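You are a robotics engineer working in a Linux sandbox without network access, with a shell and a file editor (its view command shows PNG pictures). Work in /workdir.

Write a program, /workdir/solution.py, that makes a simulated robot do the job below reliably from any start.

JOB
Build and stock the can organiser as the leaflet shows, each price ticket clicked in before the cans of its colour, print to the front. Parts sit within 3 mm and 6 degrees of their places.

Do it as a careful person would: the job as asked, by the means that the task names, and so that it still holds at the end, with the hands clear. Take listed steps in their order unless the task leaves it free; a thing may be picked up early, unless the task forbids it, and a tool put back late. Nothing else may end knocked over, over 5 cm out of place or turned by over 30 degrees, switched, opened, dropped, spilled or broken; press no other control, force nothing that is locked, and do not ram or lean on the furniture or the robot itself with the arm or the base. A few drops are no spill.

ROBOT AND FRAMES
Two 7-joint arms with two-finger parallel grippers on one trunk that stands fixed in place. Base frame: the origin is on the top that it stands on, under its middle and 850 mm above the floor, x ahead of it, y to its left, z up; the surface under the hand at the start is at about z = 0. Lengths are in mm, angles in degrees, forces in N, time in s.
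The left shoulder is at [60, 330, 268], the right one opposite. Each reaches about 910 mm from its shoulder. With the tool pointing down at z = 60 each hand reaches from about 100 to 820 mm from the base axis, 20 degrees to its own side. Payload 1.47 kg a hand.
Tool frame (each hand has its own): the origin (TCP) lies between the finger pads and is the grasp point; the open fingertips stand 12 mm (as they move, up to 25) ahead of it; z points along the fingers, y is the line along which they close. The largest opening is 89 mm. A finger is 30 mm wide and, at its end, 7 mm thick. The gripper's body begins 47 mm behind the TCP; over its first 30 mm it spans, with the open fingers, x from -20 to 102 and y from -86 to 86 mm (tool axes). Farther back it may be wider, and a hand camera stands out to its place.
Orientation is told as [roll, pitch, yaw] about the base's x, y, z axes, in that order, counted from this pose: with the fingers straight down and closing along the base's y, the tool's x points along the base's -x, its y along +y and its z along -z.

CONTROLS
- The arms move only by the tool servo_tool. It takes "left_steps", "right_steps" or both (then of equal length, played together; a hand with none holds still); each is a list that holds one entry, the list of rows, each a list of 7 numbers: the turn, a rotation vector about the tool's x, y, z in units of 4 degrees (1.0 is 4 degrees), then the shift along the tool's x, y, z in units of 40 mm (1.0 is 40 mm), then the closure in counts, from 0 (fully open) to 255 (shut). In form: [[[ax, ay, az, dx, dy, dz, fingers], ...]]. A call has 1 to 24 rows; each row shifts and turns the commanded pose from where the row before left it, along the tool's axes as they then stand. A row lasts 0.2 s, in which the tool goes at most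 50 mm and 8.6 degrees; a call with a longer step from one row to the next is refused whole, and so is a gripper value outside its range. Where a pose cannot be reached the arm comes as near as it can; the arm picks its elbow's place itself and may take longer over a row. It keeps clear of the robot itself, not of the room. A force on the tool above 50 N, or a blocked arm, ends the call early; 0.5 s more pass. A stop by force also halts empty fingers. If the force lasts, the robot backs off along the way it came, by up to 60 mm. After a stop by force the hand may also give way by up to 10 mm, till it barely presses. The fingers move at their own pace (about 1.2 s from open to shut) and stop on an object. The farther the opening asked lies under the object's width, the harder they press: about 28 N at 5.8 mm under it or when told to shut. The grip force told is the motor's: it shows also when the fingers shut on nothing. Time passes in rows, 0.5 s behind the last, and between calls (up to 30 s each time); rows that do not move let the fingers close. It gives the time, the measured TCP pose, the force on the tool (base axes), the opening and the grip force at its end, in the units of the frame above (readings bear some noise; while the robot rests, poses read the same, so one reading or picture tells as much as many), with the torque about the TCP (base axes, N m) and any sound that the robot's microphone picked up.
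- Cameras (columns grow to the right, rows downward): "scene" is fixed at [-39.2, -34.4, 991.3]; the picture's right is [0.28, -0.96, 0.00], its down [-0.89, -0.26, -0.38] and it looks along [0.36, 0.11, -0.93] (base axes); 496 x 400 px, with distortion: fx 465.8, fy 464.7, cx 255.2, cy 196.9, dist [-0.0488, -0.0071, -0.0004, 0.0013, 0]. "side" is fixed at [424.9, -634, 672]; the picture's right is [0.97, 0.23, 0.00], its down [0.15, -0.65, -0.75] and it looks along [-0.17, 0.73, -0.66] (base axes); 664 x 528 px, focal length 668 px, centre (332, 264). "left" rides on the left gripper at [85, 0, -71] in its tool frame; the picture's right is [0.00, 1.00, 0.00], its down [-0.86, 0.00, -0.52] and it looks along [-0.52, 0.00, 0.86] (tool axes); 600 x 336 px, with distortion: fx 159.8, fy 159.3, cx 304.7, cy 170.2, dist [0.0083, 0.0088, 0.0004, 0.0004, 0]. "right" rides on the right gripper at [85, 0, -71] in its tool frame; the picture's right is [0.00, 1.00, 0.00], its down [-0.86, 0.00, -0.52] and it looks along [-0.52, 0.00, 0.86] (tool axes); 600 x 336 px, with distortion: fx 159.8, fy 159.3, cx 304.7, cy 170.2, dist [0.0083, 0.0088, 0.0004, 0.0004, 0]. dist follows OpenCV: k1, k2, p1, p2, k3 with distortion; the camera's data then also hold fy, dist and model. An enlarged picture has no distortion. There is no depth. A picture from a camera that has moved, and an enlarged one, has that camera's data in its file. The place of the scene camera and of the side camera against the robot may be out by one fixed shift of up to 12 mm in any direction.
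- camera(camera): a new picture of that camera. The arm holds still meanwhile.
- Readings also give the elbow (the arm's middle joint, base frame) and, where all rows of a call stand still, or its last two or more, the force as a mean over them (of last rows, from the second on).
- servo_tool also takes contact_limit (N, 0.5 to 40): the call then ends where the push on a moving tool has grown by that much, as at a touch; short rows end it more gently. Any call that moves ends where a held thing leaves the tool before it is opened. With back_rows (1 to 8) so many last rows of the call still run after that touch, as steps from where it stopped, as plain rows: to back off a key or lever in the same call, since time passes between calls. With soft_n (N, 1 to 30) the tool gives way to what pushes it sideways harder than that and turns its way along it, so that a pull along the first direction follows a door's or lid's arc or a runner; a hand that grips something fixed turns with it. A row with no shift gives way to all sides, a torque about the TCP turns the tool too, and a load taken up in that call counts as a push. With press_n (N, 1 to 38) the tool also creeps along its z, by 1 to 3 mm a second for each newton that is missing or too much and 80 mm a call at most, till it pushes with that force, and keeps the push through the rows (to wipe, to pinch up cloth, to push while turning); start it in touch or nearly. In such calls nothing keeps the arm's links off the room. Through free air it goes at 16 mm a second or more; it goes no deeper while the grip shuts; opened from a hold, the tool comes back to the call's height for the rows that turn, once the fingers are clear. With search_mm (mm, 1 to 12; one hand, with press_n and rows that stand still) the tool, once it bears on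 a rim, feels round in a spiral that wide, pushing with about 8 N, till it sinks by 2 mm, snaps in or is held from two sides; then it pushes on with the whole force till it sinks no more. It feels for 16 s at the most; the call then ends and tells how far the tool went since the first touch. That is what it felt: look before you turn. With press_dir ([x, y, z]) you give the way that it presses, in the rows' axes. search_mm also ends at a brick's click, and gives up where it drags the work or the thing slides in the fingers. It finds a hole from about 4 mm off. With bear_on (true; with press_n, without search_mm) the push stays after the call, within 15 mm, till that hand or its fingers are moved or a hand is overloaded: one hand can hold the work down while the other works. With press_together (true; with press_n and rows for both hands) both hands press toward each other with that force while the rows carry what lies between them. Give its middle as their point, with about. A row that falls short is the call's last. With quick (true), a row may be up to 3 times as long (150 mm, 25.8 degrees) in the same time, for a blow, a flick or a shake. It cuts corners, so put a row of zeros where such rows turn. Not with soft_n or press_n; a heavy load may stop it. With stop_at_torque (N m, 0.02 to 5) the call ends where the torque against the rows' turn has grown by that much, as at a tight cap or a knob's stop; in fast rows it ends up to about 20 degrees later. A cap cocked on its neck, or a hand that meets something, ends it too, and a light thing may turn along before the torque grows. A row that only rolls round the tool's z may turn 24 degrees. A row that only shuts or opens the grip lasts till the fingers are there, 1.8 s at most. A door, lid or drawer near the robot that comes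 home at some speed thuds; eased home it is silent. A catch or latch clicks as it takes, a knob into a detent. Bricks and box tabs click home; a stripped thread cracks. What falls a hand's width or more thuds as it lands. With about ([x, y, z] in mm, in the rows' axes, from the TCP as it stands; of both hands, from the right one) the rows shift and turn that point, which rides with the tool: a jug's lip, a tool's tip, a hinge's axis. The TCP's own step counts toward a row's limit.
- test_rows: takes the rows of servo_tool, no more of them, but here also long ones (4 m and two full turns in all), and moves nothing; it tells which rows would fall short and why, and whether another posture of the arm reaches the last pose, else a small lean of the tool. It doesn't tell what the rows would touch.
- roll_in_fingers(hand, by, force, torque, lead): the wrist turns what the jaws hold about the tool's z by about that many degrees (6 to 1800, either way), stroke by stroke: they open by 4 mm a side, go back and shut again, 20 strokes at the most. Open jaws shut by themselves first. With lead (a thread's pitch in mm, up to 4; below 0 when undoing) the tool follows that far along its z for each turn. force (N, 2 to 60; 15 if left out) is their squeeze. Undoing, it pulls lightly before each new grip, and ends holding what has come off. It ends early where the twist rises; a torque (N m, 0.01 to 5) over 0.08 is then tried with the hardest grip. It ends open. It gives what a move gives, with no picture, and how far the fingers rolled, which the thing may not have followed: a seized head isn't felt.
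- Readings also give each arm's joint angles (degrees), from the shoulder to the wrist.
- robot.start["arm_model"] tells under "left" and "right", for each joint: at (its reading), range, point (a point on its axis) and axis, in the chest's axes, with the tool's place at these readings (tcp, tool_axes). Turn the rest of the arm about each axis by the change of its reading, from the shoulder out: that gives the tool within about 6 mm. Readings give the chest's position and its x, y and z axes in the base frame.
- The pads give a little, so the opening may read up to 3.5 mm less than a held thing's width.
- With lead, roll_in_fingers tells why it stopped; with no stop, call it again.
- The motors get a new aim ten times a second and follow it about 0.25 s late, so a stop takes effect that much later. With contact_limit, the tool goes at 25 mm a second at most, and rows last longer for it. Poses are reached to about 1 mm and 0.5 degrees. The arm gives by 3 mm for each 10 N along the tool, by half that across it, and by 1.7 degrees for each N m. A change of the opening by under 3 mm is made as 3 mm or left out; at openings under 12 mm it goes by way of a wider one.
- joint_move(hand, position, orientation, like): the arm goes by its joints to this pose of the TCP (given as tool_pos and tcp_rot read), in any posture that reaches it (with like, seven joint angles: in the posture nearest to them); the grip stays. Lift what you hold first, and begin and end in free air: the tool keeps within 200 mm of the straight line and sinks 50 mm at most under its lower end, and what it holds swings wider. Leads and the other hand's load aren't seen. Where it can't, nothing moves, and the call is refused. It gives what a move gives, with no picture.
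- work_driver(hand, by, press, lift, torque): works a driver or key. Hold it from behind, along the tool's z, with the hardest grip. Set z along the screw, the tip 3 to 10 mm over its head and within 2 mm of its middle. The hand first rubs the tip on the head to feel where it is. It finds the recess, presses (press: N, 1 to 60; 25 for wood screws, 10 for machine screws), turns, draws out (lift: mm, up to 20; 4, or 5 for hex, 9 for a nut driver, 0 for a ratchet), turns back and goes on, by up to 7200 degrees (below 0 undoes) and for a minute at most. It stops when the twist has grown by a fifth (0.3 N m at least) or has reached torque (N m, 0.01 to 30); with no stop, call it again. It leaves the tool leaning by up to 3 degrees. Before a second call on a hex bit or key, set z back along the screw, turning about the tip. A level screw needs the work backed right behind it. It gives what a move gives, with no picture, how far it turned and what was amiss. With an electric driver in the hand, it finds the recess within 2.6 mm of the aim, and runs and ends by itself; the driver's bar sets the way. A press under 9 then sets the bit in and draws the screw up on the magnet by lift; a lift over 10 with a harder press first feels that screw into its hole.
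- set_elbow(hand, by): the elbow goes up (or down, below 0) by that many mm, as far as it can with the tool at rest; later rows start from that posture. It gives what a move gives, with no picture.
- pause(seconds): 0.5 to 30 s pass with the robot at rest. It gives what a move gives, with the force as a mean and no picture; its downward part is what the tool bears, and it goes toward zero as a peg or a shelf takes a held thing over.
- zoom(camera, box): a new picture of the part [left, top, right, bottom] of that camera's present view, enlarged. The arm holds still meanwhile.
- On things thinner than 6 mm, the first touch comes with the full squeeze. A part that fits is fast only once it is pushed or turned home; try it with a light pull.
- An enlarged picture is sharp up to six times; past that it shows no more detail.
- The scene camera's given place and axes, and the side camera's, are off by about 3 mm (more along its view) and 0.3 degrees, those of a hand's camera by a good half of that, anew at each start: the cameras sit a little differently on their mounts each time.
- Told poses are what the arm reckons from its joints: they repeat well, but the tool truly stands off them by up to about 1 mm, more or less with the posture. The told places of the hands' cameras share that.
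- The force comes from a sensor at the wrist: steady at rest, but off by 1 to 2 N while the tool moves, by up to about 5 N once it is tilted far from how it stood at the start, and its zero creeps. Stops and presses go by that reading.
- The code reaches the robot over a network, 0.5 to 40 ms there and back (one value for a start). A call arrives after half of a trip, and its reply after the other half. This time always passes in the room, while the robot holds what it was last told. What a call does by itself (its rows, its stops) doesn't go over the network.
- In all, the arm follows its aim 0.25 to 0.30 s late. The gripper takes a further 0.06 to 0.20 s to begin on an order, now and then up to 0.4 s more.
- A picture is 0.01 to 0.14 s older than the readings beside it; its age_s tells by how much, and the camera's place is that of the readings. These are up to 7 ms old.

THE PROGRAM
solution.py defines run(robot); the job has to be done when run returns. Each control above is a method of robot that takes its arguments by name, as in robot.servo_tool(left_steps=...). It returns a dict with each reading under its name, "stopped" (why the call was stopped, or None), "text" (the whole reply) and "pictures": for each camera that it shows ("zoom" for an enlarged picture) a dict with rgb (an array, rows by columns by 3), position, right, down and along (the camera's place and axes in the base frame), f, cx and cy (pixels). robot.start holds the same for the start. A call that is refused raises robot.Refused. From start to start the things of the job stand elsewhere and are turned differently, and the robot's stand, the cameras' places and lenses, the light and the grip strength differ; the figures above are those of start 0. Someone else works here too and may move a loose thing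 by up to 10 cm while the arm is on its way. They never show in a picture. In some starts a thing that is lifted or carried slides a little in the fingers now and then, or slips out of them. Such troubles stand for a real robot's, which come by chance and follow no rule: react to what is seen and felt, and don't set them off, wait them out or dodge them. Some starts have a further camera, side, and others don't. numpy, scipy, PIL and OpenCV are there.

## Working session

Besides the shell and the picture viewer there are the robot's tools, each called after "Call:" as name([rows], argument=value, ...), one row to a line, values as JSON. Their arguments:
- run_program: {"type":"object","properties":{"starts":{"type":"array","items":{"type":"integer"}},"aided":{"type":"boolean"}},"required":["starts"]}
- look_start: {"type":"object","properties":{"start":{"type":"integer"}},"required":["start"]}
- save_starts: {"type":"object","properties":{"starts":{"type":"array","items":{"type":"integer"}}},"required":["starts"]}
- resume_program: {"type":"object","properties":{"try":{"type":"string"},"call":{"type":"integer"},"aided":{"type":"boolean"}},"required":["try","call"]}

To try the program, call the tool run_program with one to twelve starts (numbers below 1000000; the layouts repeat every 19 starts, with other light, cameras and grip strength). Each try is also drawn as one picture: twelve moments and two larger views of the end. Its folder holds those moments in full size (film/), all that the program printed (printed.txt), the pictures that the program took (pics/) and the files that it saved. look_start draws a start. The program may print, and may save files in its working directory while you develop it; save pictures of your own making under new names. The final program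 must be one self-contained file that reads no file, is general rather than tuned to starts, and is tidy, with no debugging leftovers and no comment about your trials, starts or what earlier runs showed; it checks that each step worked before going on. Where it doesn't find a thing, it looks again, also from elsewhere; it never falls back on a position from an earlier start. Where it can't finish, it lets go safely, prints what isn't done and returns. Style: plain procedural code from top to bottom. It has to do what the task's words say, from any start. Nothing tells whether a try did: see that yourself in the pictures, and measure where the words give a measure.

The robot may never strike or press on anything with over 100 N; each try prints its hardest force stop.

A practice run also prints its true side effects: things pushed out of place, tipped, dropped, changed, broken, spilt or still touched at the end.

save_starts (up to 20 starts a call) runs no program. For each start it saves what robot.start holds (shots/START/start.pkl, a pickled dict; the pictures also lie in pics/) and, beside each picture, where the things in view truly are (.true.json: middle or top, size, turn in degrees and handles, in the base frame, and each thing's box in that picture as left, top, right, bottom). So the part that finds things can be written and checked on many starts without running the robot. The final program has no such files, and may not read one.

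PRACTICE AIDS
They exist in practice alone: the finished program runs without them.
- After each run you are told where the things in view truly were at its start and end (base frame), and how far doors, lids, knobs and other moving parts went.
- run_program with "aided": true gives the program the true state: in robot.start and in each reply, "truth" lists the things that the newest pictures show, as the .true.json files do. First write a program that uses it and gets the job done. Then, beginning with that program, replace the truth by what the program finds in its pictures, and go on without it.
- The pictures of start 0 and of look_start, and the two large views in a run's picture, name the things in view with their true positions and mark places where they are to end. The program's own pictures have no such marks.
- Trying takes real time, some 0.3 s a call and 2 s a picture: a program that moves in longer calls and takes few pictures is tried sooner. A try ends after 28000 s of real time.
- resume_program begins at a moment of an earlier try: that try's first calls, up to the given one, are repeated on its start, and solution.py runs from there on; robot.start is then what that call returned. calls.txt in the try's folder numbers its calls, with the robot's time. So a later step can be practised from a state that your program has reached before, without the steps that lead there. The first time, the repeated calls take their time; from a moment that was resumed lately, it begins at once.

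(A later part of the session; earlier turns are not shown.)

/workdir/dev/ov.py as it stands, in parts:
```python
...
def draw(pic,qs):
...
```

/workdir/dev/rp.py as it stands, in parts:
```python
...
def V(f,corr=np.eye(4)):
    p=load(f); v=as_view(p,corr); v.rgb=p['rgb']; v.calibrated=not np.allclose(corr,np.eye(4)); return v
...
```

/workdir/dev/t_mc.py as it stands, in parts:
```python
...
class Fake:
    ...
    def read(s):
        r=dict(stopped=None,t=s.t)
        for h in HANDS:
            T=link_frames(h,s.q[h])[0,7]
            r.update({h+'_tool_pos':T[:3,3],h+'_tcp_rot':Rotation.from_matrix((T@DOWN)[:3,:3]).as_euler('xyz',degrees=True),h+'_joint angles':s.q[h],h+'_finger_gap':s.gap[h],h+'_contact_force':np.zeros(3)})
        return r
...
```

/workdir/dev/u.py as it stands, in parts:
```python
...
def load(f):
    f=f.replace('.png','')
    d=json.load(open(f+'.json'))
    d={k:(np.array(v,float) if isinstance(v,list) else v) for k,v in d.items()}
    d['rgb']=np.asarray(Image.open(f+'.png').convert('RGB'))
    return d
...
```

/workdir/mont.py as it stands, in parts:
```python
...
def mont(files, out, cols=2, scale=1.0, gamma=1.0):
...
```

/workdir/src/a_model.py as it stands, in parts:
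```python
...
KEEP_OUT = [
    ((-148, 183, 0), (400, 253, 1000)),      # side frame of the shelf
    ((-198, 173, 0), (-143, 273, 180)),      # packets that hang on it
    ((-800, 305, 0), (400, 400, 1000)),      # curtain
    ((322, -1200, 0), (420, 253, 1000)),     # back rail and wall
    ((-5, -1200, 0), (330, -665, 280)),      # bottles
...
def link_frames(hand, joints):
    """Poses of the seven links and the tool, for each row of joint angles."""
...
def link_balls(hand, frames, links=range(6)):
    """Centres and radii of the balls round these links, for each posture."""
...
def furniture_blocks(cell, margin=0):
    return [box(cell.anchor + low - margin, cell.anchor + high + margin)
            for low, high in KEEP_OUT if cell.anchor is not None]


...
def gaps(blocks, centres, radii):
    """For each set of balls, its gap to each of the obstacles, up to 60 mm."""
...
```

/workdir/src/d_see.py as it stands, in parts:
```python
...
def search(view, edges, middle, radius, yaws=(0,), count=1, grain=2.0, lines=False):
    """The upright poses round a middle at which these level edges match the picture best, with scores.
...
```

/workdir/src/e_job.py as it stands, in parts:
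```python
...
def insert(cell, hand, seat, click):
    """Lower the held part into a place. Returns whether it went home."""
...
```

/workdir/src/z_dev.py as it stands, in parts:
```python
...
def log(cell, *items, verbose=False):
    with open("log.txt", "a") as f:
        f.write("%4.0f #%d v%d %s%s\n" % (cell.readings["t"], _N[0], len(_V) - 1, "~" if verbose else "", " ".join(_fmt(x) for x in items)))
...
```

```bash
cd /workdir && for s in 209 210 211 212 213 100 101 102 103 105 106; do echo "== $s"; grep -aE "FORCED|lean \(fallen|HANDED|TROUBLE|GRIP FAILED|OUT OF|NO WAY|REFUSED|STOP|RIGHTING" runs/040_start$s/log.txt | cut -c1-150; done; grep -a "leant on" runs/040_*/replies.txt | cut -c1-400 | head
```

```text
== 209
 444 #337 v60 FORCED DROP transit 0.11 (308.0 -232.6 222.4) 11.2
 515 #380 v67 RIGHTING 12
 592 #435 v75 TROUBLE Traceback (most recent call last):
== 210
 454 #333 v59 FORCED DROP lift 0 (273.0 -274.3 205.7) 12.1
 596 #424 v76 FORCED DROP lift 0 (273.2 -202.5 206.5) 14.9
 621 #446 v82 14 can blue left lean (fallen 0.15 1 53 12.2 220) cost 33.5 None
 674 #469 v83 HANDED OVER True
 720 #498 v86 15 can black left lean (fallen 30.0 1 53 5.3 2) cost 46.2 None
 773 #526 v87 HANDED OVER True
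== 211
 430 #323 v60 FORCED DROP transit 0.38 (325.1 -169.8 235.8) 13.5
 456 #341 v64 12 can black left lean (fallen 0.33 1 53 11.8 12) cost 35.1 None
 517 #370 v65 HANDED OVER True
 599 #419 v71 RIGHTING 13
 674 #471 v77 FORCED DROP transit 0.22 (374.6 -84.6 219.4) 9.6
 700 #490 v81 15 can black left lean (fallen 44.4 1 53 5.8 3) cost 43.7 None
 762 #517 v82 HANDED OVER True
 962 #643 v98 RIGHTING 11
== 212
 329 #259 v48 RIGHTING 0
 357 #279 v52 RIGHTING 2
 375 #293 v54 RIGHTING 1
 408 #312 v56 FORCED DROP lift 0 (379.6 -6.2 206.6) 25.0
 550 #408 v69 FORCED DROP lift 0 (279.4 -7.6 206.9) 21.2
 586 #433 v75 14 can blue left lean (fallen 19.6 0 53 9.2 231) cost 27.0 None
 780 #559 v94 RIGHTING 2
 799 #573 v96 RIGHTING 12
== 213
 413 #324 v62 FORCED DROP lift 0 (380.6 -77.9 206.8) 20.3
 452 #351 v68 11 can blue left lean (fallen 26.5 1 53 8.7 9) cost 40.0 None
 509 #376 v69 HANDED OVER True
 646 #464 v79 FORCED DROP transit 0.64 (360.4 136.3 220.6) 6.5
 682 #488 v86 14 can blue right lean (fallen 45.2 0 53 7.5 14) cost 35.2 None
 886 #627 v107 RIGHTING 13
== 100
 418 #321 v60 RIGHTING 11
 451 #347 v63 FORCED DROP lift 0 (330.1 -228.4 206.4) 18.0
 530 #401 v70 FORCED DROP lift 0 (329.1 -157.7 206.8) 16.9
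 638 #464 v88 14 can blue left lean (fallen 11.3 1 53 10.4 45) cost 37.7 None
 697 #492 v89 HANDED OVER True
== 101
 369 #282 v52 FORCED DROP lift 0 (429.3 -67.7 206.0) 25.2
 501 #365 v65 FORCED DROP lift 0 (319.9 69.6 206.6) 15.9
 525 #387 v71 13 can orange left lean (fallen 22.8 1 53 5.8 20) cost 41.1 None
 574 #408 v72 HANDED OVER True
 628 #439 v75 TROUBLE Traceback (most recent call last):
== 102
 354 #285 v56 FORCED DROP transit 0.62 (378.5 11.0 227.8) 17.0
 425 #331 v68 10 can orange left lean (fallen 0.16 1 53 4.2 16) cost 40.5 None
 484 #357 v69 HANDED OVER True
 604 #432 v78 TROUBLE Traceback (most recent call last):
== 103
 350 #282 v57 RIGHTING 1
 414 #323 v62 FORCED DROP lift 0 (379.7 -79.5 206.3) 21.8
 444 #347 v68 11 can blue left lean (fallen 0.43 1 53 6.2 23) cost 35.9 None
 496 #370 v69 HANDED OVER True
 652 #470 v84 14 can blue left lean (fallen 23.2 0 53 7.1 276) cost 29.5 None
 714 #499 v86 FORCED DROP lift 0 (379.3 -8.1 206.1) 25.0
1114 #751 v155 REFUSED left (-28.5 -79.6 2.6 146.7 2.7 112.9 33.0) it found no way there; nothing moved
1114 #751 v155 REFUSED left (-29.0 -79.6 2.7 146.7 2.9 112.9 32.6) it found no way there; nothing moved
1114 #751 v155 REFUSED left (-17.8 -79.4 0.01 146.8 0.02 112.6 42.2) it found no way there; nothing moved
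1272 #851 v183 TROUBLE Traceback (most recent call last):
== 105
 280 #216 v43 ~STOP servo_tool stopped in row 2 (left hand): it sank and bears again, or is held from two sides; the commanded pose is now th
 446 #333 v62 FORCED DROP transit 0.29 (360.6 0.97 224.0) 18.6
 935 #600 v133 STOP joint_move stopped (left hand): the arm was blocked (upper arm on something outside); the commanded pose is now the measu
 936 #601 v133 STOP joint_move stopped (left hand): the arm was blocked (upper arm on something outside); the commanded pose is now the measu
 938 #602 v133 STOP joint_move stopped (left hand): the arm was blocked (upper arm on something outside); the commanded pose is now the measu
1138 #719 v162 TROUBLE Traceback (most recent call last):
== 106
 377 #296 v53 FORCED DROP transit 0.16 (435.6 -194.8 226.0) 15.4
 511 #380 v66 14 can blue left lean (fallen 1.1 1 53 6.1 18) cost 37.6 None
 557 #403 v67 HANDED OVER True
 623 #443 v71 FORCED DROP lift 0 (433.7 -84.4 206.9) 20.8
 648 #467 v77 TROUBLE Traceback (most recent call last):
runs/040_start105/replies.txt:the left upper arm leant on something, up to 468 N
runs/040_start105/replies.txt:the left upper arm leant on something, up to 299 N
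runs/040_start105/replies.txt:the left upper arm leant on something, up to 90 N
```

```bash
cd /workdir && awk '/^#59[5-9] |^#60[0-4] /{c=16} c&&c--' runs/040_start105/replies.txt | grep -aE "^#|left_joint|left_elbow|left_tool_pos|leant|stopped" | cut -c1-420; sed -n 200,398p src/a_model.py
```

```text
#595 joint_move {'hand': 'left', 'position': [140.00000000000006, 205.5551387296701, 330.00000000000017], 'orientation': [-1.2722218725854067e-14, 1.2722218725854067e-14, 119.99999999999997], 'like': [8.119966139148772, -74.04773284136769, 17.799446103155987, 143.54618286403127, 18.09226319655741, 108.8375624416575, -40.81575971001533]}
left_tool_pos: [139.8, 205.4, 329.8]
left_joint angles: [9.4, -73.7, 17.5, 143.7, 17.7, 108.5, -40.0]
left_elbow: [-206.1, 358.1, 397.9]
#596 pause {'seconds': 0.5}
left_tool_pos: [139.9, 205.4, 329.9]
left_joint angles: [9.3, -73.7, 17.5, 143.6, 17.8, 108.5, -39.9]
left_elbow: [-206.1, 356.9, 398.0]
#597 zoom {'camera': 'left', 'box': [143, 42, 481, 231]}
#598 joint_move {'hand': 'left', 'position': [137.47380790018423, 253.21199200251135, 338.6116398335449], 'orientation': [-1.2373491579164357, -14.610977393879539, 74.33678090096309], 'like': [54.68068625087949, -66.1750129531919, 6.077330428722476, 142.635336610328, -6.726627280629533, 112.01142952231157, -51.15770429526215]}
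left_tool_pos: [137.7, 252.7, 339.2]
left_joint angles: [54.3, -66.0, 6.1, 142.5, -6.6, 111.9, -51.5]
left_elbow: [-87.8, 526.9, 434.9]
#599 joint_move {'hand': 'left', 'position': [186.272081522446, 216.24980507958765, 351.3406838915339], 'orientation': [2.5030473068799726, -31.469416834458755, 27.81131836292239], 'like': [100.06137250175897, -58.65002590638379, -5.345339142555046, 141.670673220656, -31.25325456125907, 115.52285904462315, -62.41540859052431]}
left_tool_pos: [186.2, 215.7, 351.2]
left_joint angles: [97.1, -58.5, -3.9, 142.0, -30.7, 114.2, -64.4]
left_elbow: [91.0, 549.9, 465.8]
#600 joint_move {'hand': 'left', 'position': [115.00000000000004, 248.8564089188922, 329.9999999999998], 'orientation': [3.180554681463517e-14, -1.2722218725854067e-14, -60.00000000000001], 'like': [141.3134322203682, -90.21289246251705, -15.051519024665168, 143.09764696975913, -18.637129809976557, 125.64916121009054, -109.74968082527468]}
left_tool_pos: [147.1, 221.1, 347.8]
left_joint angles: [115.0, -71.4, -8.6, 142.2, -25.5, 117.7, -85.1]
left_elbow: [177.1, 563.0, 411.0]
#601 joint_move {'hand': 'left', 'position': [110.00000000000003, 247.5166629567366, 330.0], 'orientation': [0.0, -2.5444437451708134e-14, -90.0], 'like': [132.40828126367296, -87.42320701135397, -14.512114077324185, 143.99277847971314, -17.198357302721774, 122.15329151713746, -147.61235246661036]}
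left_tool_pos: [147.4, 221.3, 348.8]
left_joint angles: [114.9, -71.6, -8.7, 142.1, -25.4, 117.7, -85.4]
left_elbow: [176.9, 564.0, 410.0]
#602 joint_move {'hand': 'left', 'position': [110.00000000000013, 247.51666295673672, 329.9999999999999], 'orientation': [0.0, 2.5444437451708134e-14, -90.0], 'like': [133.69988956100815, -87.73419800695878, -14.578984493662034, 143.90567026177325, -17.356993743901057, 122.53097624255133, -146.43029389289154]}
left_tool_pos: [144.2, 210.9, 347.9]
left_joint angles: [115.7, -69.6, -9.6, 141.7, -25.3, 116.3, -86.6]
left_elbow: [178.9, 557.1, 419.0]
#603 joint_move {'hand': 'left', 'position': [253.64620983309422, 140.12527061913343, 408.7743039679159], 'orientation': [3.5341203262027636, 8.460856359437724, 8.106516613607338], 'like': [85.9, -36.449999999999996, -27.9, 113.3, -9.600000000000001, 105.8, -110.6]}
left_tool_pos: [254.1, 139.9, 408.6]
left_joint angles: [83.9, -35.8, -26.9, 113.4, -9.0, 105.5, -111.7]
left_elbow: [70.0, 465.0, 533.1]
#604 joint_move {'hand': 'left', 'position': [504.9825692800518, 232.00642582643331, 442.15920199845027], 'orientation': [-7.462822607407152, 4.4855078040115615, 34.52782348101864], 'like': [56.1, -3.3, -46.2, 84.9, 6.1, 95.3, -134.6]}
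left_tool_pos: [505.2, 231.9, 442.6]
left_joint angles: [53.5, -3.2, -43.8, 84.9, 6.3, 95.3, -134.7]
left_elbow: [102.1, 334.0, 563.1]
        tool = frames[:, 7]
        axes = side * frames[:, :7, :3, 2]
        axes[:, 1::2] = frames[:, 1:7:2, :3, 1]
        arms = (tool[:, None, :3, 3] - frames[:, :7, :3, 3]) / lever
        jacobian = np.concatenate([np.cross(axes, arms), axes], 2)
        twist = Rotation.from_matrix(goals[..., :3, :3] @ np.swapaxes(tool[:, :3, :3], 1, 2))
        error = np.c_[(goals[..., :3, 3] - tool[:, :3, 3]) / lever, twist.as_rotvec()]
        square = np.swapaxes(jacobian, 1, 2) @ jacobian
        step = (jacobian @ np.linalg.solve(square + 1e-3 * np.eye(6), error[..., None]))[..., 0]
        joints += np.degrees(step / np.maximum(1, 2 * np.abs(step).max(1, keepdims=True)))
    agility = np.sqrt(np.abs(np.linalg.eigvalsh(square)[:, 0]))
    return joints, np.abs(error).max(1) < 2e-3, agility


def in_range(joints):
    return ((joints > JOINT_LOW) & (joints < JOINT_HIGH)).all(-1)


def solve_arm(hand, seeds, goals):
    """Postures near the seeds that reach the goals, and whether they do so within the joints' ranges."""
    spins = yaw_of(inverse(link_frames(hand, seeds)[:, 7]) @ goals)
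    seeds = seeds + np.outer(spins if hand == "right" else -spins, np.eye(7)[6])
    joints, reached, _ = follow(hand, seeds, goals, 18)
    return wrapped(joints), reached & in_range(wrapped(joints))


def postures(hand, goal, count=28):
    """Joint angles that reach a pose, with the elbow in many different places."""
    rng = np.random.default_rng(0)
    wrist = transform(goal, [(0, 0, -240)])[0] - SHOULDERS[hand]
    heading = np.degrees(np.arctan2(wrist[1], wrist[0])) * (1 if hand == "right" else -1)
    swing = np.linspace(-110, 110, count)
    seeds = np.tile([heading, 0, 0, 115, 0, 70, 0], (count, 1)).astype(float)
    seeds[:, 0] += swing
    seeds[:, 1] += rng.uniform(-50, 40, count)
    seeds[:, 2] -= swing * rng.uniform(0.3, 1.1, count)
    joints, reached = solve_arm(hand, seeds, goal)
    return joints[reached]


# ---------------------------------------------------------------------------------------------
# Clearance: the robot is a set of balls, everything else a set of boxes and upright cylinders

@lru_cache(None)
def ball_row(start, end, radius, spacing):
    count = int(np.ceil(np.linalg.norm(np.subtract(end, start)) / spacing)) + 1
    return np.c_[np.linspace(start, end, count), np.full(count, radius)]


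def link_balls(hand, frames, links=range(6)):
    """Centres and radii of the balls round these links, for each posture."""
    mirror = (1, 1 if hand == "left" else -1, 1)
    rows = [(link, ball_row(start, end, radius, 40))
            for link, start, end, radius in LINK_CAPSULES if link in links]
    centres = [transform(frames[:, link], balls[:, :3] * mirror) for link, balls in rows]
    return np.concatenate(centres, 1), np.concatenate([balls[:, 3] for _, balls in rows])


def fingertip(gap):
    """How far the fingertips stand ahead of the TCP at this opening."""
    return 24.5 - 12.5 * (max(gap - 25, 0) / 64) ** 2


@lru_cache(None)
def tool_balls(gap):
    """Balls round the gripper and its camera, in the tool's frame."""
    tip, half = fingertip(gap), gap / 2
    rows = [ball_row((0, -34, -66), (0, 34, -66), 19, 17),
            ball_row((0, -26, -90), (0, 26, -90), 27, 26),
            ball_row((0, -14, -120), (0, 14, -120), 38, 28),
            ball_row((0, 0, -150), (0, 0, -200), 42, 50),
            ball_row((-42, 0, -93), (-42, 0, -106), 16, 13),
            ball_row((40, 0, -100), (78, 0, -88), 14, 19),
            ball_row((88, 0, -78), (97, 0, -84), 17, 10)]
    for side in (-1, 1):
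        pad, rib = side * (half + 3.3), side * (half + 8.5)
        for z in (tip - 3.3, tip - 13, tip - 24):
            rows.append(ball_row((-12.7, pad, z), (12.7, pad, z), 3.3, 6.5))
        for z in (tip - 11, tip - 22):
            rows.append(ball_row((-5, rib, z), (5, rib, z), 4, 10))
        rows.append(ball_row((0, side * (half + 8), -24), (0, side * (34 + 0.43 * gap), -45), 15, 14))
    return np.concatenate(rows)


def body_balls(gap):
    """Balls round the gripper and its camera, without the fingers."""
    return tool_balls(gap)[tool_balls(gap)[:, 3] > 10]


def profile(kind):
    """The corners round the face of a plate or ticket, with its tabs."""
    half, height, cut = SIZES[kind][0] / 2, SIZES[kind][2], CORNER_CUTS[kind]
    corners = [(half, 0), (half, height - cut), (half - cut, height),
               (cut - half, height), (-half, height - cut), (-half, 0)]
    for tab in TABS[kind]:
        left, right = tab - TAB_WIDTH / 2, tab + TAB_WIDTH / 2
        corners += [(left, 0), (left, -TAB_DEPTH), (right, -TAB_DEPTH), (right, 0)]
    return np.insert(np.array(corners, float), 1, 0, axis=1)


def load_balls(kind, in_hand):
    """Balls round a held part, in the tool's frame."""
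    if kind == "can":
        foot = [(20 * np.cos(angle), 20 * np.sin(angle), 6, 6.5) for angle in np.radians(range(0, 360, 45))]
        balls = np.r_[foot, ball_row((0, 0, 27), (0, 0, 105), 26.5, 27)] - (0, 0, SAG, 0)
    else:
        end, low = SIZES[kind][0] / 2 - 4, 4 - TAB_DEPTH - SAG
        balls = np.r_[ball_row((-end, 0, low), (end, 0, low), 4, 15), np.insert(profile(kind)[:6], 3, 2, axis=1)]
    return np.c_[transform(in_hand, balls[:, :3]), balls[:, 3]]


def block(pose, size, radius=0.0):
    """An obstacle that stands on a pose, with its upright edges rounded by the radius."""
    half = np.array(size, float) / 2
    centre = pose @ shift(z=half[2])
    return SimpleNamespace(inward=inverse(centre), half=half - (radius, radius, 0), radius=radius,
                           middle=centre[:3, 3], extent=np.abs(centre[:3, :3]) @ half)


def box(low, high):
    middle = np.add(low, high) / 2
    return block(shift(middle[0], middle[1], low[2]), np.subtract(high, low))


def part_block(part, spread=0.0):
    width, thickness, height = SIZES[part.kind]
    radius = spread + (width / 2 if part.kind == "can" else 0)
    return block(part.pose, (width + 2 * spread, thickness + 2 * spread, height), radius)


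def stand_blocks():
    """The table top, the camera mast with its foot, and the arms' pedestals with the room kept round them."""
    found = [box((-900, -1500, -100), (1200, 1500, 0)),
             box((-110, -28, 0), (65, 28, 105)), block(shift(), (92, 92, 95), 46),
             block(shift(12, -4, 100) @ turn("y", -15.3), (70, 70, 900), 35)]
    for x, y, _ in SHOULDERS.values():
        found += [block(shift(x, y), (150, 150, 168), 75), block(shift(x, y), (170, 170, 30), 85)]
    return found


def furniture_blocks(cell, margin=0):
    return [box(cell.anchor + low - margin, cell.anchor + high + margin)
            for low, high in KEEP_OUT if cell.anchor is not None]


def obstacles(cell, without=None, spread=0.0):
    """The robot's stand, the furniture and the things of the job, as far as they are known."""
    found = stand_blocks() + furniture_blocks(cell, cell.margins[0])
    found += [block(pose, (*CARRIER_SIZE, CARRIER_TOP - 2)) for pose in cell.carriers.values()]
    if cell.base is not None:
        found.append(block(cell.base @ shift(z=-BASE_SIZE[2]), BASE_SIZE))
    return found + [part_block(part, spread) for part in cell.parts if part is not without]


def is_over(carrier, point):
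    return (np.abs(transform(inverse(carrier), [point])[0, :2]) < np.divide(CARRIER_SIZE, 2)).all()


def gaps(blocks, centres, radii):
    """For each set of balls, its gap to each of the obstacles, up to 60 mm."""
    found = np.full((len(centres), len(blocks)), 60.0)
    low, high = (centres - radii[:, None]).min((0, 1)), (centres + radii[:, None]).max((0, 1))
    for i, item in enumerate(blocks):
        if (np.abs(np.clip(item.middle, low, high) - item.middle) - item.extent).max() > 60:
            continue
        x, y, z = (np.abs(transform(item.inward, centres.reshape(-1, 3))) - item.half).T
        flat = (np.sqrt(np.maximum(x, 0) ** 2 + np.maximum(y, 0) ** 2)
                + np.minimum(np.maximum(x, y), 0) - item.radius)
        gap = np.sqrt(np.maximum(flat, 0) ** 2 + np.maximum(z, 0) ** 2) + np.minimum(np.maximum(flat, z), 0)
        found[:, i] = np.minimum((gap.reshape(len(centres), -1) - radii).min(1), 60)
    return found


def tool_gaps(blocks, poses, balls):
    return gaps(blocks, transform(poses, balls[:, :3]), balls[:, 3])


def arm_gaps(blocks, hand, joints, idle, load=()):
    """For each posture, the arm's gaps to the obstacles, and with its load to its shoulder and the idle arm."""
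    frames = link_frames(hand, joints)
    centres, radii = link_balls(hand, frames, range(1, 6))
    body = np.array([*body_balls(50), *load])
    whole = np.concatenate([centres, transform(frames[:, 7], body[:, :3])], 1)
    sizes = np.r_[radii, body[:, 3]]
    other_arm = (cdist(whole.reshape(-1, 3), idle[:, :3]) - idle[:, 3]).min(1).reshape(len(whole), -1)
    shoulder, shoulder_radii = link_balls(hand, frames, (0, 1))
    wrist = len(link_balls(hand, frames[:1], (1, 2, 3))[1]) + 2
    own = np.linalg.norm(whole[:, wrist:, None] - shoulder[:, None], axis=3) - shoulder_radii
    return np.c_[gaps(blocks, centres, radii), (own.min(2) - sizes[wrist:]).min(1) - 10,
                 (other_arm - sizes).min(1)]


def arm_as_balls(cell, hand, joints):
    """An idle arm as balls, with the room that the robot keeps round it."""
    frames = link_frames(hand, joints)
    centres, radii = link_balls(hand, frames)
    balls = body_balls(FULL_GAP)
    centres = np.r_[centres[0], transform(frames[0, 7], balls[:, :3])]
    return np.c_[centres, np.r_[radii, balls[:, 3]] + cell.margins[1]]
```

```bash
cd /workdir && sed -n 110,200p src/a_model.py | grep -n "def " ; cat dev/rp.py; cat > /tmp/t1.py <<'E'
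import sys; sys.path.insert(0,'/workdir/dev')
import numpy as np, pickle
np.set_printoptions(precision=1,suppress=True,linewidth=170)
exec(''.join(open(f'/workdir/src/{n}.py').read() for n in ('a_model','b_plan','c_move','d_see','e_job')))
f=open('/workdir/runs/040_start105/views.pkl','rb'); V=[]
while True:
    try: V.append(pickle.load(f))
    except EOFError: break
cell=SimpleNamespace(**V[133]['state'])
print(cell.anchor, cell.margins)
for j in ([97.1, -58.5, -3.9, 142.0, -30.7, 114.2, -64.4],[115.0, -71.4, -8.6, 142.2, -25.5, 117.7, -85.1],[115.7, -69.6, -9.6, 141.7, -25.3, 116.3, -86.6],[141.3,-90.2,-15,143,-18.6,125.6,-109.7]):
    fr=link_frames('left',np.array(j)); c,r=link_balls('left',fr,range(1,6))
    g=np.array([gaps(furniture_blocks(cell)[:3],c[:,i:i+1],r[i:i+1])[0] for i in range(len(r))])
    i=np.argsort(g[:,0])[:4]
    print(j); print(np.c_[c[0,i],r[i],g[i]])
    k=np.argmax(c[0,:,1]+r); print(' max y',c[0,k],r[k], 'elbow',fr[0,3,:3,3])
E
python3 /tmp/t1.py; ls runs/040_start105/film | head -20
```

```text
1:def shift(x=0.0, y=0.0, z=0.0):
7:def turn(axis, degrees):
13:def upright(x, y, z, yaw=0.0):
17:def nudge(values):
24:def inverse(pose):
28:def transform(pose, points):
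34:def yaw_of(pose):
38:def wrapped(degrees):
42:def unit(vectors):
46:def tilt_of(pose):
50:def levelled(pose):
54:def apart(a, b):
66:def link_frames(hand, joints):
82:def follow(hand, joints, goals, rounds):
import sys,json,glob,pickle,time,os
import numpy as np
sys.path.insert(0,'/workdir')
exec(''.join(open(f).read() for f in sorted(glob.glob('/workdir/src/[a-e]_*.py'))))
_d=open('/workdir/src/z_dev.py').read()
exec(_d[:_d.index('def log(')]+_d[_d.index('def heard('):_d.index('_N = [0]')])
QUIET=[False]
def log(cell,*items,verbose=False):
    if not QUIET[0]: print(' '.join(_fmt(x) for x in items))
from dev.u import load,SH
from mont import mont
np.set_printoptions(suppress=True,precision=2,linewidth=200)
def files(run): return sorted(glob.glob(f'/workdir/runs/{run}/pics/*_zoom.png'),key=lambda f:int(os.path.basename(f).split('_')[0]))
def records(run):
    out=[]
    with open(f'/workdir/runs/{run}/views.pkl','rb') as f:
        while True:
            try: out.append(pickle.load(f))
            except EOFError: return out
def V(f,corr=np.eye(4)):
    p=load(f); v=as_view(p,corr); v.rgb=p['rgb']; v.calibrated=not np.allclose(corr,np.eye(4)); return v
def replay(run,k,recs=None):
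    r=(recs or records(run))[k]; cell=SimpleNamespace(**r['state'])
    v=V(files(run)[k],cell.corrections.get(r['camera'],np.eye(4))); v.covers=list(r['covers']); v.why=r['why']; v.camera=r['camera']
    return cell,v
def draw(view,items,zoom=1,gamma=.7):
    im=cv2.resize((255*(view.rgb/255.)**gamma).astype('u1'),None,fx=zoom,fy=zoom,interpolation=cv2.INTER_CUBIC)
    for pts,col in items:
        for u,v in project(view,pts):
            if abs(u)<5000 and abs(v)<5000: cv2.circle(im,(int(((u+.5)*zoom-.5)*16),int(((v+.5)*zoom-.5)*16)),12,col,-1,cv2.LINE_AA,4)
    return im
def outline(view,part): return transform(part.pose,part_edges(view,part.pose,part.kind,part.colour)[:,:3])
def things(cell):
    t=cell.readings.get('truth') or []
    return t['things'] if isinstance(t,dict) else t
def recal(run,R):
    out={}
    for h in HANDS:
        ks=[k for k,r in enumerate(R) if r['why']=='calibrate' and r['camera']==h][-2:]
        cv=[replay(run,k,R) for k in ks]; cell=cv[-1][0]
        pose,_=fit_base(cell,cv[-1][1],cell.base,(9,3,1.2))
        out[h]=camera_correction([v for _,v in cv],upright(*pose[:2,3],18,yaw_of(pose)),empty_slots(cell))
    return out
def replay2(run,k,R,corr):
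    cell,v=replay(run,k,R)
    if v.camera in corr: v.pose=v.pose@inverse(cell.corrections.get(v.camera,np.eye(4)))@corr[v.camera]
    return cell,v
[308.  457.5   0. ] (15, 22)
[97.1, -58.5, -3.9, 142.0, -30.7, 114.2, -64.4]
[[165.6 543.7 461.4  48.   48.8  60.   60. ]
 [120.9 547.9 463.6  48.   52.5  60.   60. ]
 [-24.3 340.5 268.   52.   60.   60.   60. ]
 [-21.2 365.9 283.7  52.   60.   60.   60. ]]
 max y [ 91.  550.6 465.3] 48.0 elbow [ 91.  550.3 465.8]
[115.0, -71.4, -8.6, 142.2, -25.5, 117.7, -85.1]
[[177.5 563.5 410.2  48.   29.   60.   60. ]
 [177.5 563.5 410.2  48.   29.   60.   60. ]
 [205.  552.3 405.9  48.   40.2  60.   60. ]
 [165.  543.  384.1  48.   49.6  60.   60. ]]
 max y [177.5 563.5 410.2] 48.0 elbow [177.5 563.4 410.7]
[115.7, -69.6, -9.6, 141.7, -25.3, 116.3, -86.6]
[[179.2 557.6 418.2  48.   34.9  60.   60. ]
 [179.2 557.6 418.2  48.   34.9  60.   60. ]
 [206.6 546.3 413.5  48.   46.2  60.   60. ]
 [166.5 538.  391.4  48.   54.5  60.   60. ]]
 max y [179.2 557.6 418.2] 48.0 elbow [179.2 557.4 418.6]
[141.3, -90.2, -15, 143, -18.6, 125.6, -109.7]
[[  6.9 396.3 268.   52.   60.   60.   60. ]
 [ 30.3 415.1 267.9  52.   60.   60.   60. ]
 [ 53.7 433.9 267.8  52.   60.   60.   60. ]
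 [ 77.1 452.6 267.7  52.   60.   60.   60. ]]
 max y [297.2 502.8 317.2] 48.0 elbow [297.3 502.7 317.7]
00_0s.png
01_38s.png
02_87s.png
03_123s.png
04_190s.png
05_265s.png
06_412s.png
07_570s.png
08_704s.png
09_834s.png
10_1031s.png
11_1152s.png
```

```bash
cd /workdir && cat mont.py | head -20; ls shots | head -60 | tr '\n' ' '; cat > /tmp/t2.py <<'E'
from dev.rp import *
from PIL import Image
ims=[np.array(Image.open(f).convert('RGB')) for f in ['runs/040_start105/film/01_38s.png','runs/040_start105/film/11_1152s.png','start0/pics/000_side.png']]
ims=[(255*(i/255.)**.7).astype('u1') for i in ims]
H=max(i.shape[0] for i in ims)
ims=[cv2.resize(i,None,fx=600/i.shape[0],fy=600/i.shape[0],interpolation=cv2.INTER_CUBIC) for i in ims]
Image.fromarray(np.hstack(ims[1:])).save('v/a.png')
E
python3 /tmp/t2.py 2>&1 | tail -3 || true; PYTHONPATH=. python3 /tmp/t2.py
```

```text
import sys
from PIL import Image
def mont(files, out, cols=2, scale=1.0, gamma=1.0):
    import numpy as np
    ims=[Image.open(f).convert('RGB') if isinstance(f,str) else Image.fromarray(f) for f in files]
    ims=[i.resize((int(i.width*scale),int(i.height*scale)),Image.LANCZOS) for i in ims]
    w=max(i.width for i in ims);h=max(i.height for i in ims)
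    rows=(len(ims)+cols-1)//cols
    M=Image.new('RGB',(w*cols,h*rows))
    for k,i in enumerate(ims): M.paste(i,((k%cols)*w,(k//cols)*h))
    if gamma!=1.0:
        M=Image.fromarray((255*(np.asarray(M)/255.)**gamma).astype('uint8'))
    M.save(out)
if __name__=='__main__':
    mont(sys.argv[5:], sys.argv[1], int(sys.argv[2]), float(sys.argv[3]), float(sys.argv[4]))
0 1 10 11 12 13 14 15 16 17 18 2 3 4 5 6 7 8 9 Traceback (most recent call last):
  File "/tmp/t2.py", line 1, in <module>
    from dev.rp import *
  File "/workdir/dev/rp.py", line 4, in <module>
    exec(''.join(open(f).read() for f in sorted(glob.glob('/workdir/src/[a-e]_*.py'))))
    ~~~~^^^^^^^^^^^^^^^^^^^^^^^^^^^^^^^^^^^^^^^^^^^^^^^^^^^^^^^^^^^^^^^^^^^^^^^^^^^^^^^
  File "<string>", line 14, in <module>
ModuleNotFoundError: No module named 'cv2'
```

View /workdir/v/a.png

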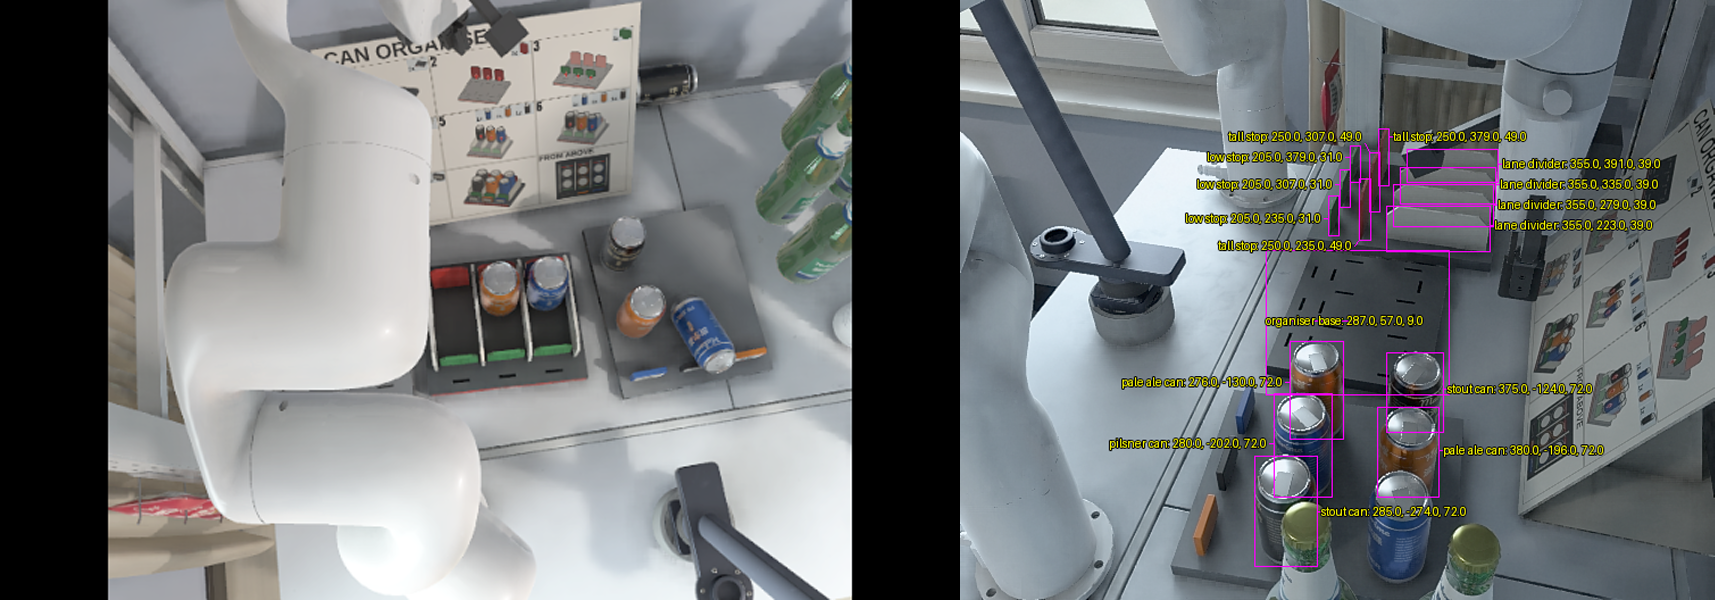

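```bash
cd /workdir && grep -al "leant on" runs/*/replies.txt | tr '\n' ' '; cat > dev/frame1.py <<'E'
from dev.rp import *
import re
rows=[]; hits=[]
for d in sorted(glob.glob('runs/*_start*')):
    if not os.path.exists(d+'/replies.txt') or not os.path.exists(d+'/log.txt'): continue
    m=re.search(r'rack \w+ <([-\d.]+) ([-\d.]+)',open(d+'/log.txt').read())
    if not m: continue
    anchor=np.array([float(m.group(1)),float(m.group(2)),0]); lay=int(d.split('start')[1].split('_')[0])%19
    T=open(d+'/replies.txt',errors='ignore').read()
    for blk in re.split(r'\n(?=#\d+ )',T):
        m=re.search(r'left_joint angles: \[(.*?)\]',blk)
        if not m: continue
        j=[float(x) for x in m.group(1).split(',')]
        hit='leant on' in blk
        if hit: hits.append((d,blk[:6],re.search(r'the .* leant on.*',blk).group(0),anchor,j))
        rows.append([*j,*anchor[:2],hit,lay])
rows=np.unique(np.array(rows),axis=0); np.save('/tmp/left_postures.npy',rows); print(len(rows))
for h in hits: print(h)
for lay in range(19):
    r=rows[rows[:,10]==lay]
    if len(r): print(lay,np.median(r[:,7:9],0),len(r))
E
python3 dev/frame1.py
```

```text
runs/023_start0/replies.txt runs/026_start0/replies.txt runs/035_start0/replies.txt runs/036_start12/replies.txt runs/040_start105/replies.txt 46088
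('runs/026_start0', '#506 j', 'the left forearm leant on something, up to 115 N', array([308.5, 305.8,   0. ]), [48.9, -42.7, -30.6, 111.2, 33.3, 54.4, -101.3])
('runs/026_start0', '#507 j', 'the left forearm leant on something, up to 8 N', array([308.5, 305.8,   0. ]), [47.0, -4.5, -26.8, 85.2, 5.2, 95.0, -134.7])
('runs/026_start0', '#515 j', 'the left forearm leant on something, up to 53 N', array([308.5, 305.8,   0. ]), [65.5, -54.4, -18.2, 131.6, 77.5, -8.2, -73.5])
('runs/026_start0', '#522 j', 'the left forearm leant on something, up to 42 N', array([308.5, 305.8,   0. ]), [72.8, -56.6, -17.7, 130.0, 100.3, -24.6, -105.3])
('runs/026_start0', '#523 j', 'the left forearm leant on something, up to 37 N', array([308.5, 305.8,   0. ]), [72.3, -55.7, -17.9, 129.1, 97.1, -21.8, -105.3])
('runs/035_start0', '#543 s', 'the left forearm leant on something, up to 62 N', array([308.8, 306.1,   0. ]), [57.1, -20.0, -38.1, 172.2, 115.3, 15.1, -155.1])
('runs/035_start0', '#544 s', 'the left forearm leant on something, up to 47 N', array([308.8, 306.1,   0. ]), [56.7, -28.1, -29.4, 173.6, 106.0, 8.0, -138.5])
('runs/036_start12', '#458 j', 'the left upper arm leant on something, up to 24 N', array([300.2, 464.6,   0. ]), [66.0, -5.2, -49.0, 85.8, 3.5, 94.5, -132.7])
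('runs/040_start105', '#600 j', 'the left upper arm leant on something, up to 468 N', array([308. , 457.5,   0. ]), [115.0, -71.4, -8.6, 142.2, -25.5, 117.7, -85.1])
('runs/040_start105', '#601 j', 'the left upper arm leant on something, up to 299 N', array([308. , 457.5,   0. ]), [114.9, -71.6, -8.7, 142.1, -25.4, 117.7, -85.4])
('runs/040_start105', '#602 j', 'the left upper arm leant on something, up to 90 N', array([308. , 457.5,   0. ]), [115.7, -69.6, -9.6, 141.7, -25.3, 116.3, -86.6])
0 [308.7 306.1] 5276
1 [295.  305.8] 2849
2 [310.  308.7] 1734
3 [293.6 509.2] 2979
4 [309.7 502. ] 5459
5 [355.5 363.9] 1317
6 [363.6 515.7] 2775
7 [317.3 360.7] 3153
8 [305.8 503.6] 2353
9 [296.1 404.7] 703
10 [308.1 457.4] 1287
11 [341.15 353.3 ] 1254
12 [300.1 464.6] 2806
13 [307.1 504.8] 2385
14 [306.8 353.8] 2034
15 [349.2 507.7] 3170
16 [307.  505.7] 954
17 [307.  500.9] 1360
18 [304.7 315.3] 2240
```

```bash
cd /workdir && cat > dev/frame2.py <<'E'
from dev.rp import *
rows=np.load('/tmp/left_postures.npy'); rows=rows[rows[:,9]==0]
nom=np.c_[np.round((rows[:,7]-308)/50)*50+308,np.round((rows[:,8]-307)/50)*50+307,np.zeros(len(rows))]
fr=link_frames('left',rows[:,:7])
for name,links in (('link1',(1,)),('link2',(2,)),('link3-5',(3,4,5))):
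    c,r=link_balls('left',fr,links); c=c-nom[:,None]
    P=c.reshape(-1,3); Y=(c[...,1]+r).ravel()
    print(name,'max y+r; columns x',list(range(-260,141,40)))
    for z in range(160,660,50):
        print(z,' '.join('%5.0f'%(Y[m].max() if (m:=(np.abs(P[:,0]-x)<20)&(np.abs(P[:,2]-z)<25)).any() else np.nan) for x in range(-260,141,40)))
E
python3 dev/frame2.py; awk '/^#45[5-9] /{c=16} c&&c--' runs/036_start12/replies.txt | grep -aE "^#|left_joint|left_elbow|leant|stopped" | cut -c1-420
```

```text
link1 max y+r; columns x [-260, -220, -180, -140, -100, -60, -20, 20, 60, 100, 140]
160   nan   nan   nan   nan   nan   nan   nan   nan   nan   nan   nan
210   nan   nan   nan   nan   nan   nan   nan   nan   nan   nan   nan
260   154    97   116    91   nan   nan   nan   nan   nan   nan   nan
310   168    86   100    76   nan   nan   nan   nan   nan   nan   nan
360   135   175   127    77   -72   nan   nan   nan   nan   nan   nan
410   137   114    15   117    53   nan   nan   nan   nan   nan   nan
460   151   123    34   nan   nan   nan   nan   nan   nan   nan   nan
510   nan   nan   nan   nan   nan   nan   nan   nan   nan   nan   nan
560   nan   nan   nan   nan   nan   nan   nan   nan   nan   nan   nan
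610   nan   nan   nan   nan   nan   nan   nan   nan   nan   nan   nan
link2 max y+r; columns x [-260, -220, -180, -140, -100, -60, -20, 20, 60, 100, 140]
160   nan   nan   nan   nan   nan   nan   nan   nan   nan   nan   nan
210   nan   nan   nan   nan   nan   nan   nan   nan   nan   nan   nan
260   nan  -125    57   103   126   118   nan   nan   nan   nan   nan
310   165   124   156   149   133   115   nan   nan   nan   nan   nan
360   161   150   155   147   123   nan   nan   nan   nan   nan   nan
410   140   142   141   121    73    37    53   nan   nan   nan   nan
460   294   142   139    21   109    75    99   nan   nan   nan   nan
510   189   118   141   145    11    91   nan   nan   nan   nan   nan
560   186   143   116   115   nan   nan   nan   nan   nan   nan   nan
610   nan   nan   nan   nan   nan   nan   nan   nan   nan   nan   nan
link3-5 max y+r; columns x [-260, -220, -180, -140, -100, -60, -20, 20, 60, 100, 140]
160   123   109    28    52   135   146   135   144   162   143   136
210   171   163    40   143   166   161   137   154   167   160   139
260   178   170   167   158   166   170   156   159   167   160   139
310   223   179   171   163   165   170   157   163   168   160   153
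360   220   169   171   161   166   170   160   166   172   159   140
410   229   266   170   162   156   169   160   155   167   159   149
460   266   314   162   164   167   169   148   169   163   165   150
510   269   297   165   161   154   144   153   167   174   155   139
560   266   266   282   160   151   150   161   150   155   146   122
610   265   266   174   163   150   152   152   148   152   147    99
#455 joint_move {'hand': 'right', 'position': [309.2394015585318, 19.364584793759477, 315.25766369910315], 'orientation': [10.41100846415106, -6.755009898723048, -60.737630013341885], 'like': [57.405653766088186, -14.60116281317609, 2.3899157612900805, 119.76217466866544, -11.14313975816675, 69.51871969020769, -56.70553889471833]}
left_joint angles: [66.0, -5.2, -49.0, 85.8, 3.5, 94.5, -132.7]
left_elbow: [99.1, 339.2, 563.1]
#456 joint_move {'hand': 'right', 'position': [172.62390610785502, 126.38517346455006, 386.5711276093275], 'orientation': [21.90651531283725, -0.23307998049518638, -37.31816711714853], 'like': [72.51130753217637, -16.90232562635218, 6.879831522580162, 115.02434933733086, -8.886279516333499, 62.437439380415384, -60.51107778943666]}
left_joint angles: [66.0, -5.2, -49.0, 85.8, 3.5, 94.5, -132.7]
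left_elbow: [99.1, 339.2, 563.1]
#457 joint_move {'hand': 'right', 'position': [-7.067534163302566, 163.6723787088647, 468.05751385010774], 'orientation': [34.37401213265819, 4.103416527897736, -12.785582670385711], 'like': [87.61696129826456, -19.20348843952827, 11.369747283870243, 110.2865240059963, -6.629419274500249, 55.35615907062308, -64.316616684155]}
left_joint angles: [66.0, -5.3, -49.0, 85.8, 3.4, 94.5, -132.7]
left_elbow: [99.1, 339.2, 563.1]
#458 joint_move {'hand': 'right', 'position': [225.42200332117278, 249.11460660725544, 340.09716632951006], 'orientation': [12.94464863421311, 3.6088979390590565, -20.589226650188582], 'like': [92.02524404844497, 14.938749600567157, -22.535546055584295, 84.85041793664314, 9.541364325753145, 68.42847297614249, -90.68705325458433]}
left_joint angles: [66.0, -5.2, -49.0, 85.8, 3.5, 94.5, -132.7]
left_elbow: [99.1, 339.2, 563.1]
#459 joint_move {'hand': 'right', 'position': [290.28327719185586, 149.2470764860489, 391.66715886811494], 'orientation': [8.396459453016332, 3.139428198015748, -16.924557117493883], 'like': [88.26705198236307, 5.914713487872618, -28.086315640259087, 85.8444008889628, 7.7255340777553805, 81.44807325865784, -103.00472917693965]}
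left_joint angles: [66.0, -5.2, -49.0, 85.8, 3.5, 94.5, -132.7]
left_elbow: [99.1, 339.2, 563.1]
```

```bash
cd /workdir && awk '/^#60[0-2] /{c=20} c&&c--' runs/040_start105/replies.txt | grep -av "right_" | cut -c1-260 | head -50; ls shots/10 shots/10/pics; cat > dev/frame3.py <<'E'
from dev.rp import *
ims=[]
for lay,anchor in ((10,(308,457,0)),(0,(308,307,0))):
  for cam in ('scene','side'):
    f=f'shots/{lay}/pics/000_{cam}.png'
    if not os.path.exists(f): continue
    v=V(f); pts=[]
    for low,high in KEEP_OUT[:2]:
        lo,hi=np.add(anchor,low),np.add(anchor,high); hi[2]=min(hi[2],600)
        for a in range(3):
            for c in product((0,1),repeat=3):
                if c[a]==0:
                    p=np.where(c,hi,lo); q=p.copy(); q[a]=hi[a]; pts+=list(np.linspace(p,q,40))
    ims.append(draw(v,[(np.array(pts,float),(255,0,0)),(np.array([(177,563,411.)]),(0,255,0))],zoom=1.6 if cam=='scene' else 1.2))
mont(ims,'v/a.png',2)
E
python3 dev/frame3.py
```

```text
#600 joint_move {'hand': 'left', 'position': [115.00000000000004, 248.8564089188922, 329.9999999999998], 'orientation': [3.180554681463517e-14, -1.2722218725854067e-14, -60.00000000000001], 'like': [141.3134322203682, -90.21289246251705, -15.051519024665168, 1
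t: 935.3
left_tool_pos: [147.1, 221.1, 347.8]
left_tcp_rot: [6.7, -16.6, -8.7]
left_contact_force: [-0.2, 3.7, 0.2]
left_wrist_torque: [-0.35, 0.02, -0.11]
left_finger_gap: 0.0
left_finger_force: 20.4
left_joint angles: [115.0, -71.4, -8.6, 142.2, -25.5, 117.7, -85.1]
left_elbow: [177.1, 563.0, 411.0]
the left upper arm leant on something, up to 468 N
chest position: [0.1, 0.1, 268.0]
#601 joint_move {'hand': 'left', 'position': [110.00000000000003, 247.5166629567366, 330.0], 'orientation': [0.0, -2.5444437451708134e-14, -90.0], 'like': [132.40828126367296, -87.42320701135397, -14.512114077324185, 143.99277847971314, -17.198357302721774, 12
t: 936.2
left_tool_pos: [147.4, 221.3, 348.8]
left_tcp_rot: [6.6, -16.3, -8.9]
left_contact_force: [0.4, -0.9, -0.6]
left_wrist_torque: [0.09, 0.03, 0.04]
left_finger_gap: 0.0
left_finger_force: 21.3
left_joint angles: [114.9, -71.6, -8.7, 142.1, -25.4, 117.7, -85.4]
left_elbow: [176.9, 564.0, 410.0]
the left upper arm leant on something, up to 299 N
chest position: [0.1, -0.0, 268.0]
#602 joint_move {'hand': 'left', 'position': [110.00000000000013, 247.51666295673672, 329.9999999999999], 'orientation': [0.0, 2.5444437451708134e-14, -90.0], 'like': [133.69988956100815, -87.73419800695878, -14.578984493662034, 143.90567026177325, -17.3569937
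t: 938.2
left_tool_pos: [144.2, 210.9, 347.9]
left_tcp_rot: [7.3, -15.6, -11.1]
left_contact_force: [0.7, -0.9, -0.3]
left_wrist_torque: [0.1, 0.09, 0.04]
left_finger_gap: 0.0
left_finger_force: 20.8
left_joint angles: [115.7, -69.6, -9.6, 141.7, -25.3, 116.3, -86.6]
left_elbow: [178.9, 557.1, 419.0]
the left upper arm leant on something, up to 90 N
chest position: [0.1, -0.0, 268.0]
shots/10:
pics
start.pkl

shots/10/pics:
000_left.json
000_left.png
000_left.true.json
000_right.json
000_right.png
000_right.true.json
000_scene.json
000_scene.png
000_scene.true.json
000_side.json
000_side.png
000_side.true.json
```

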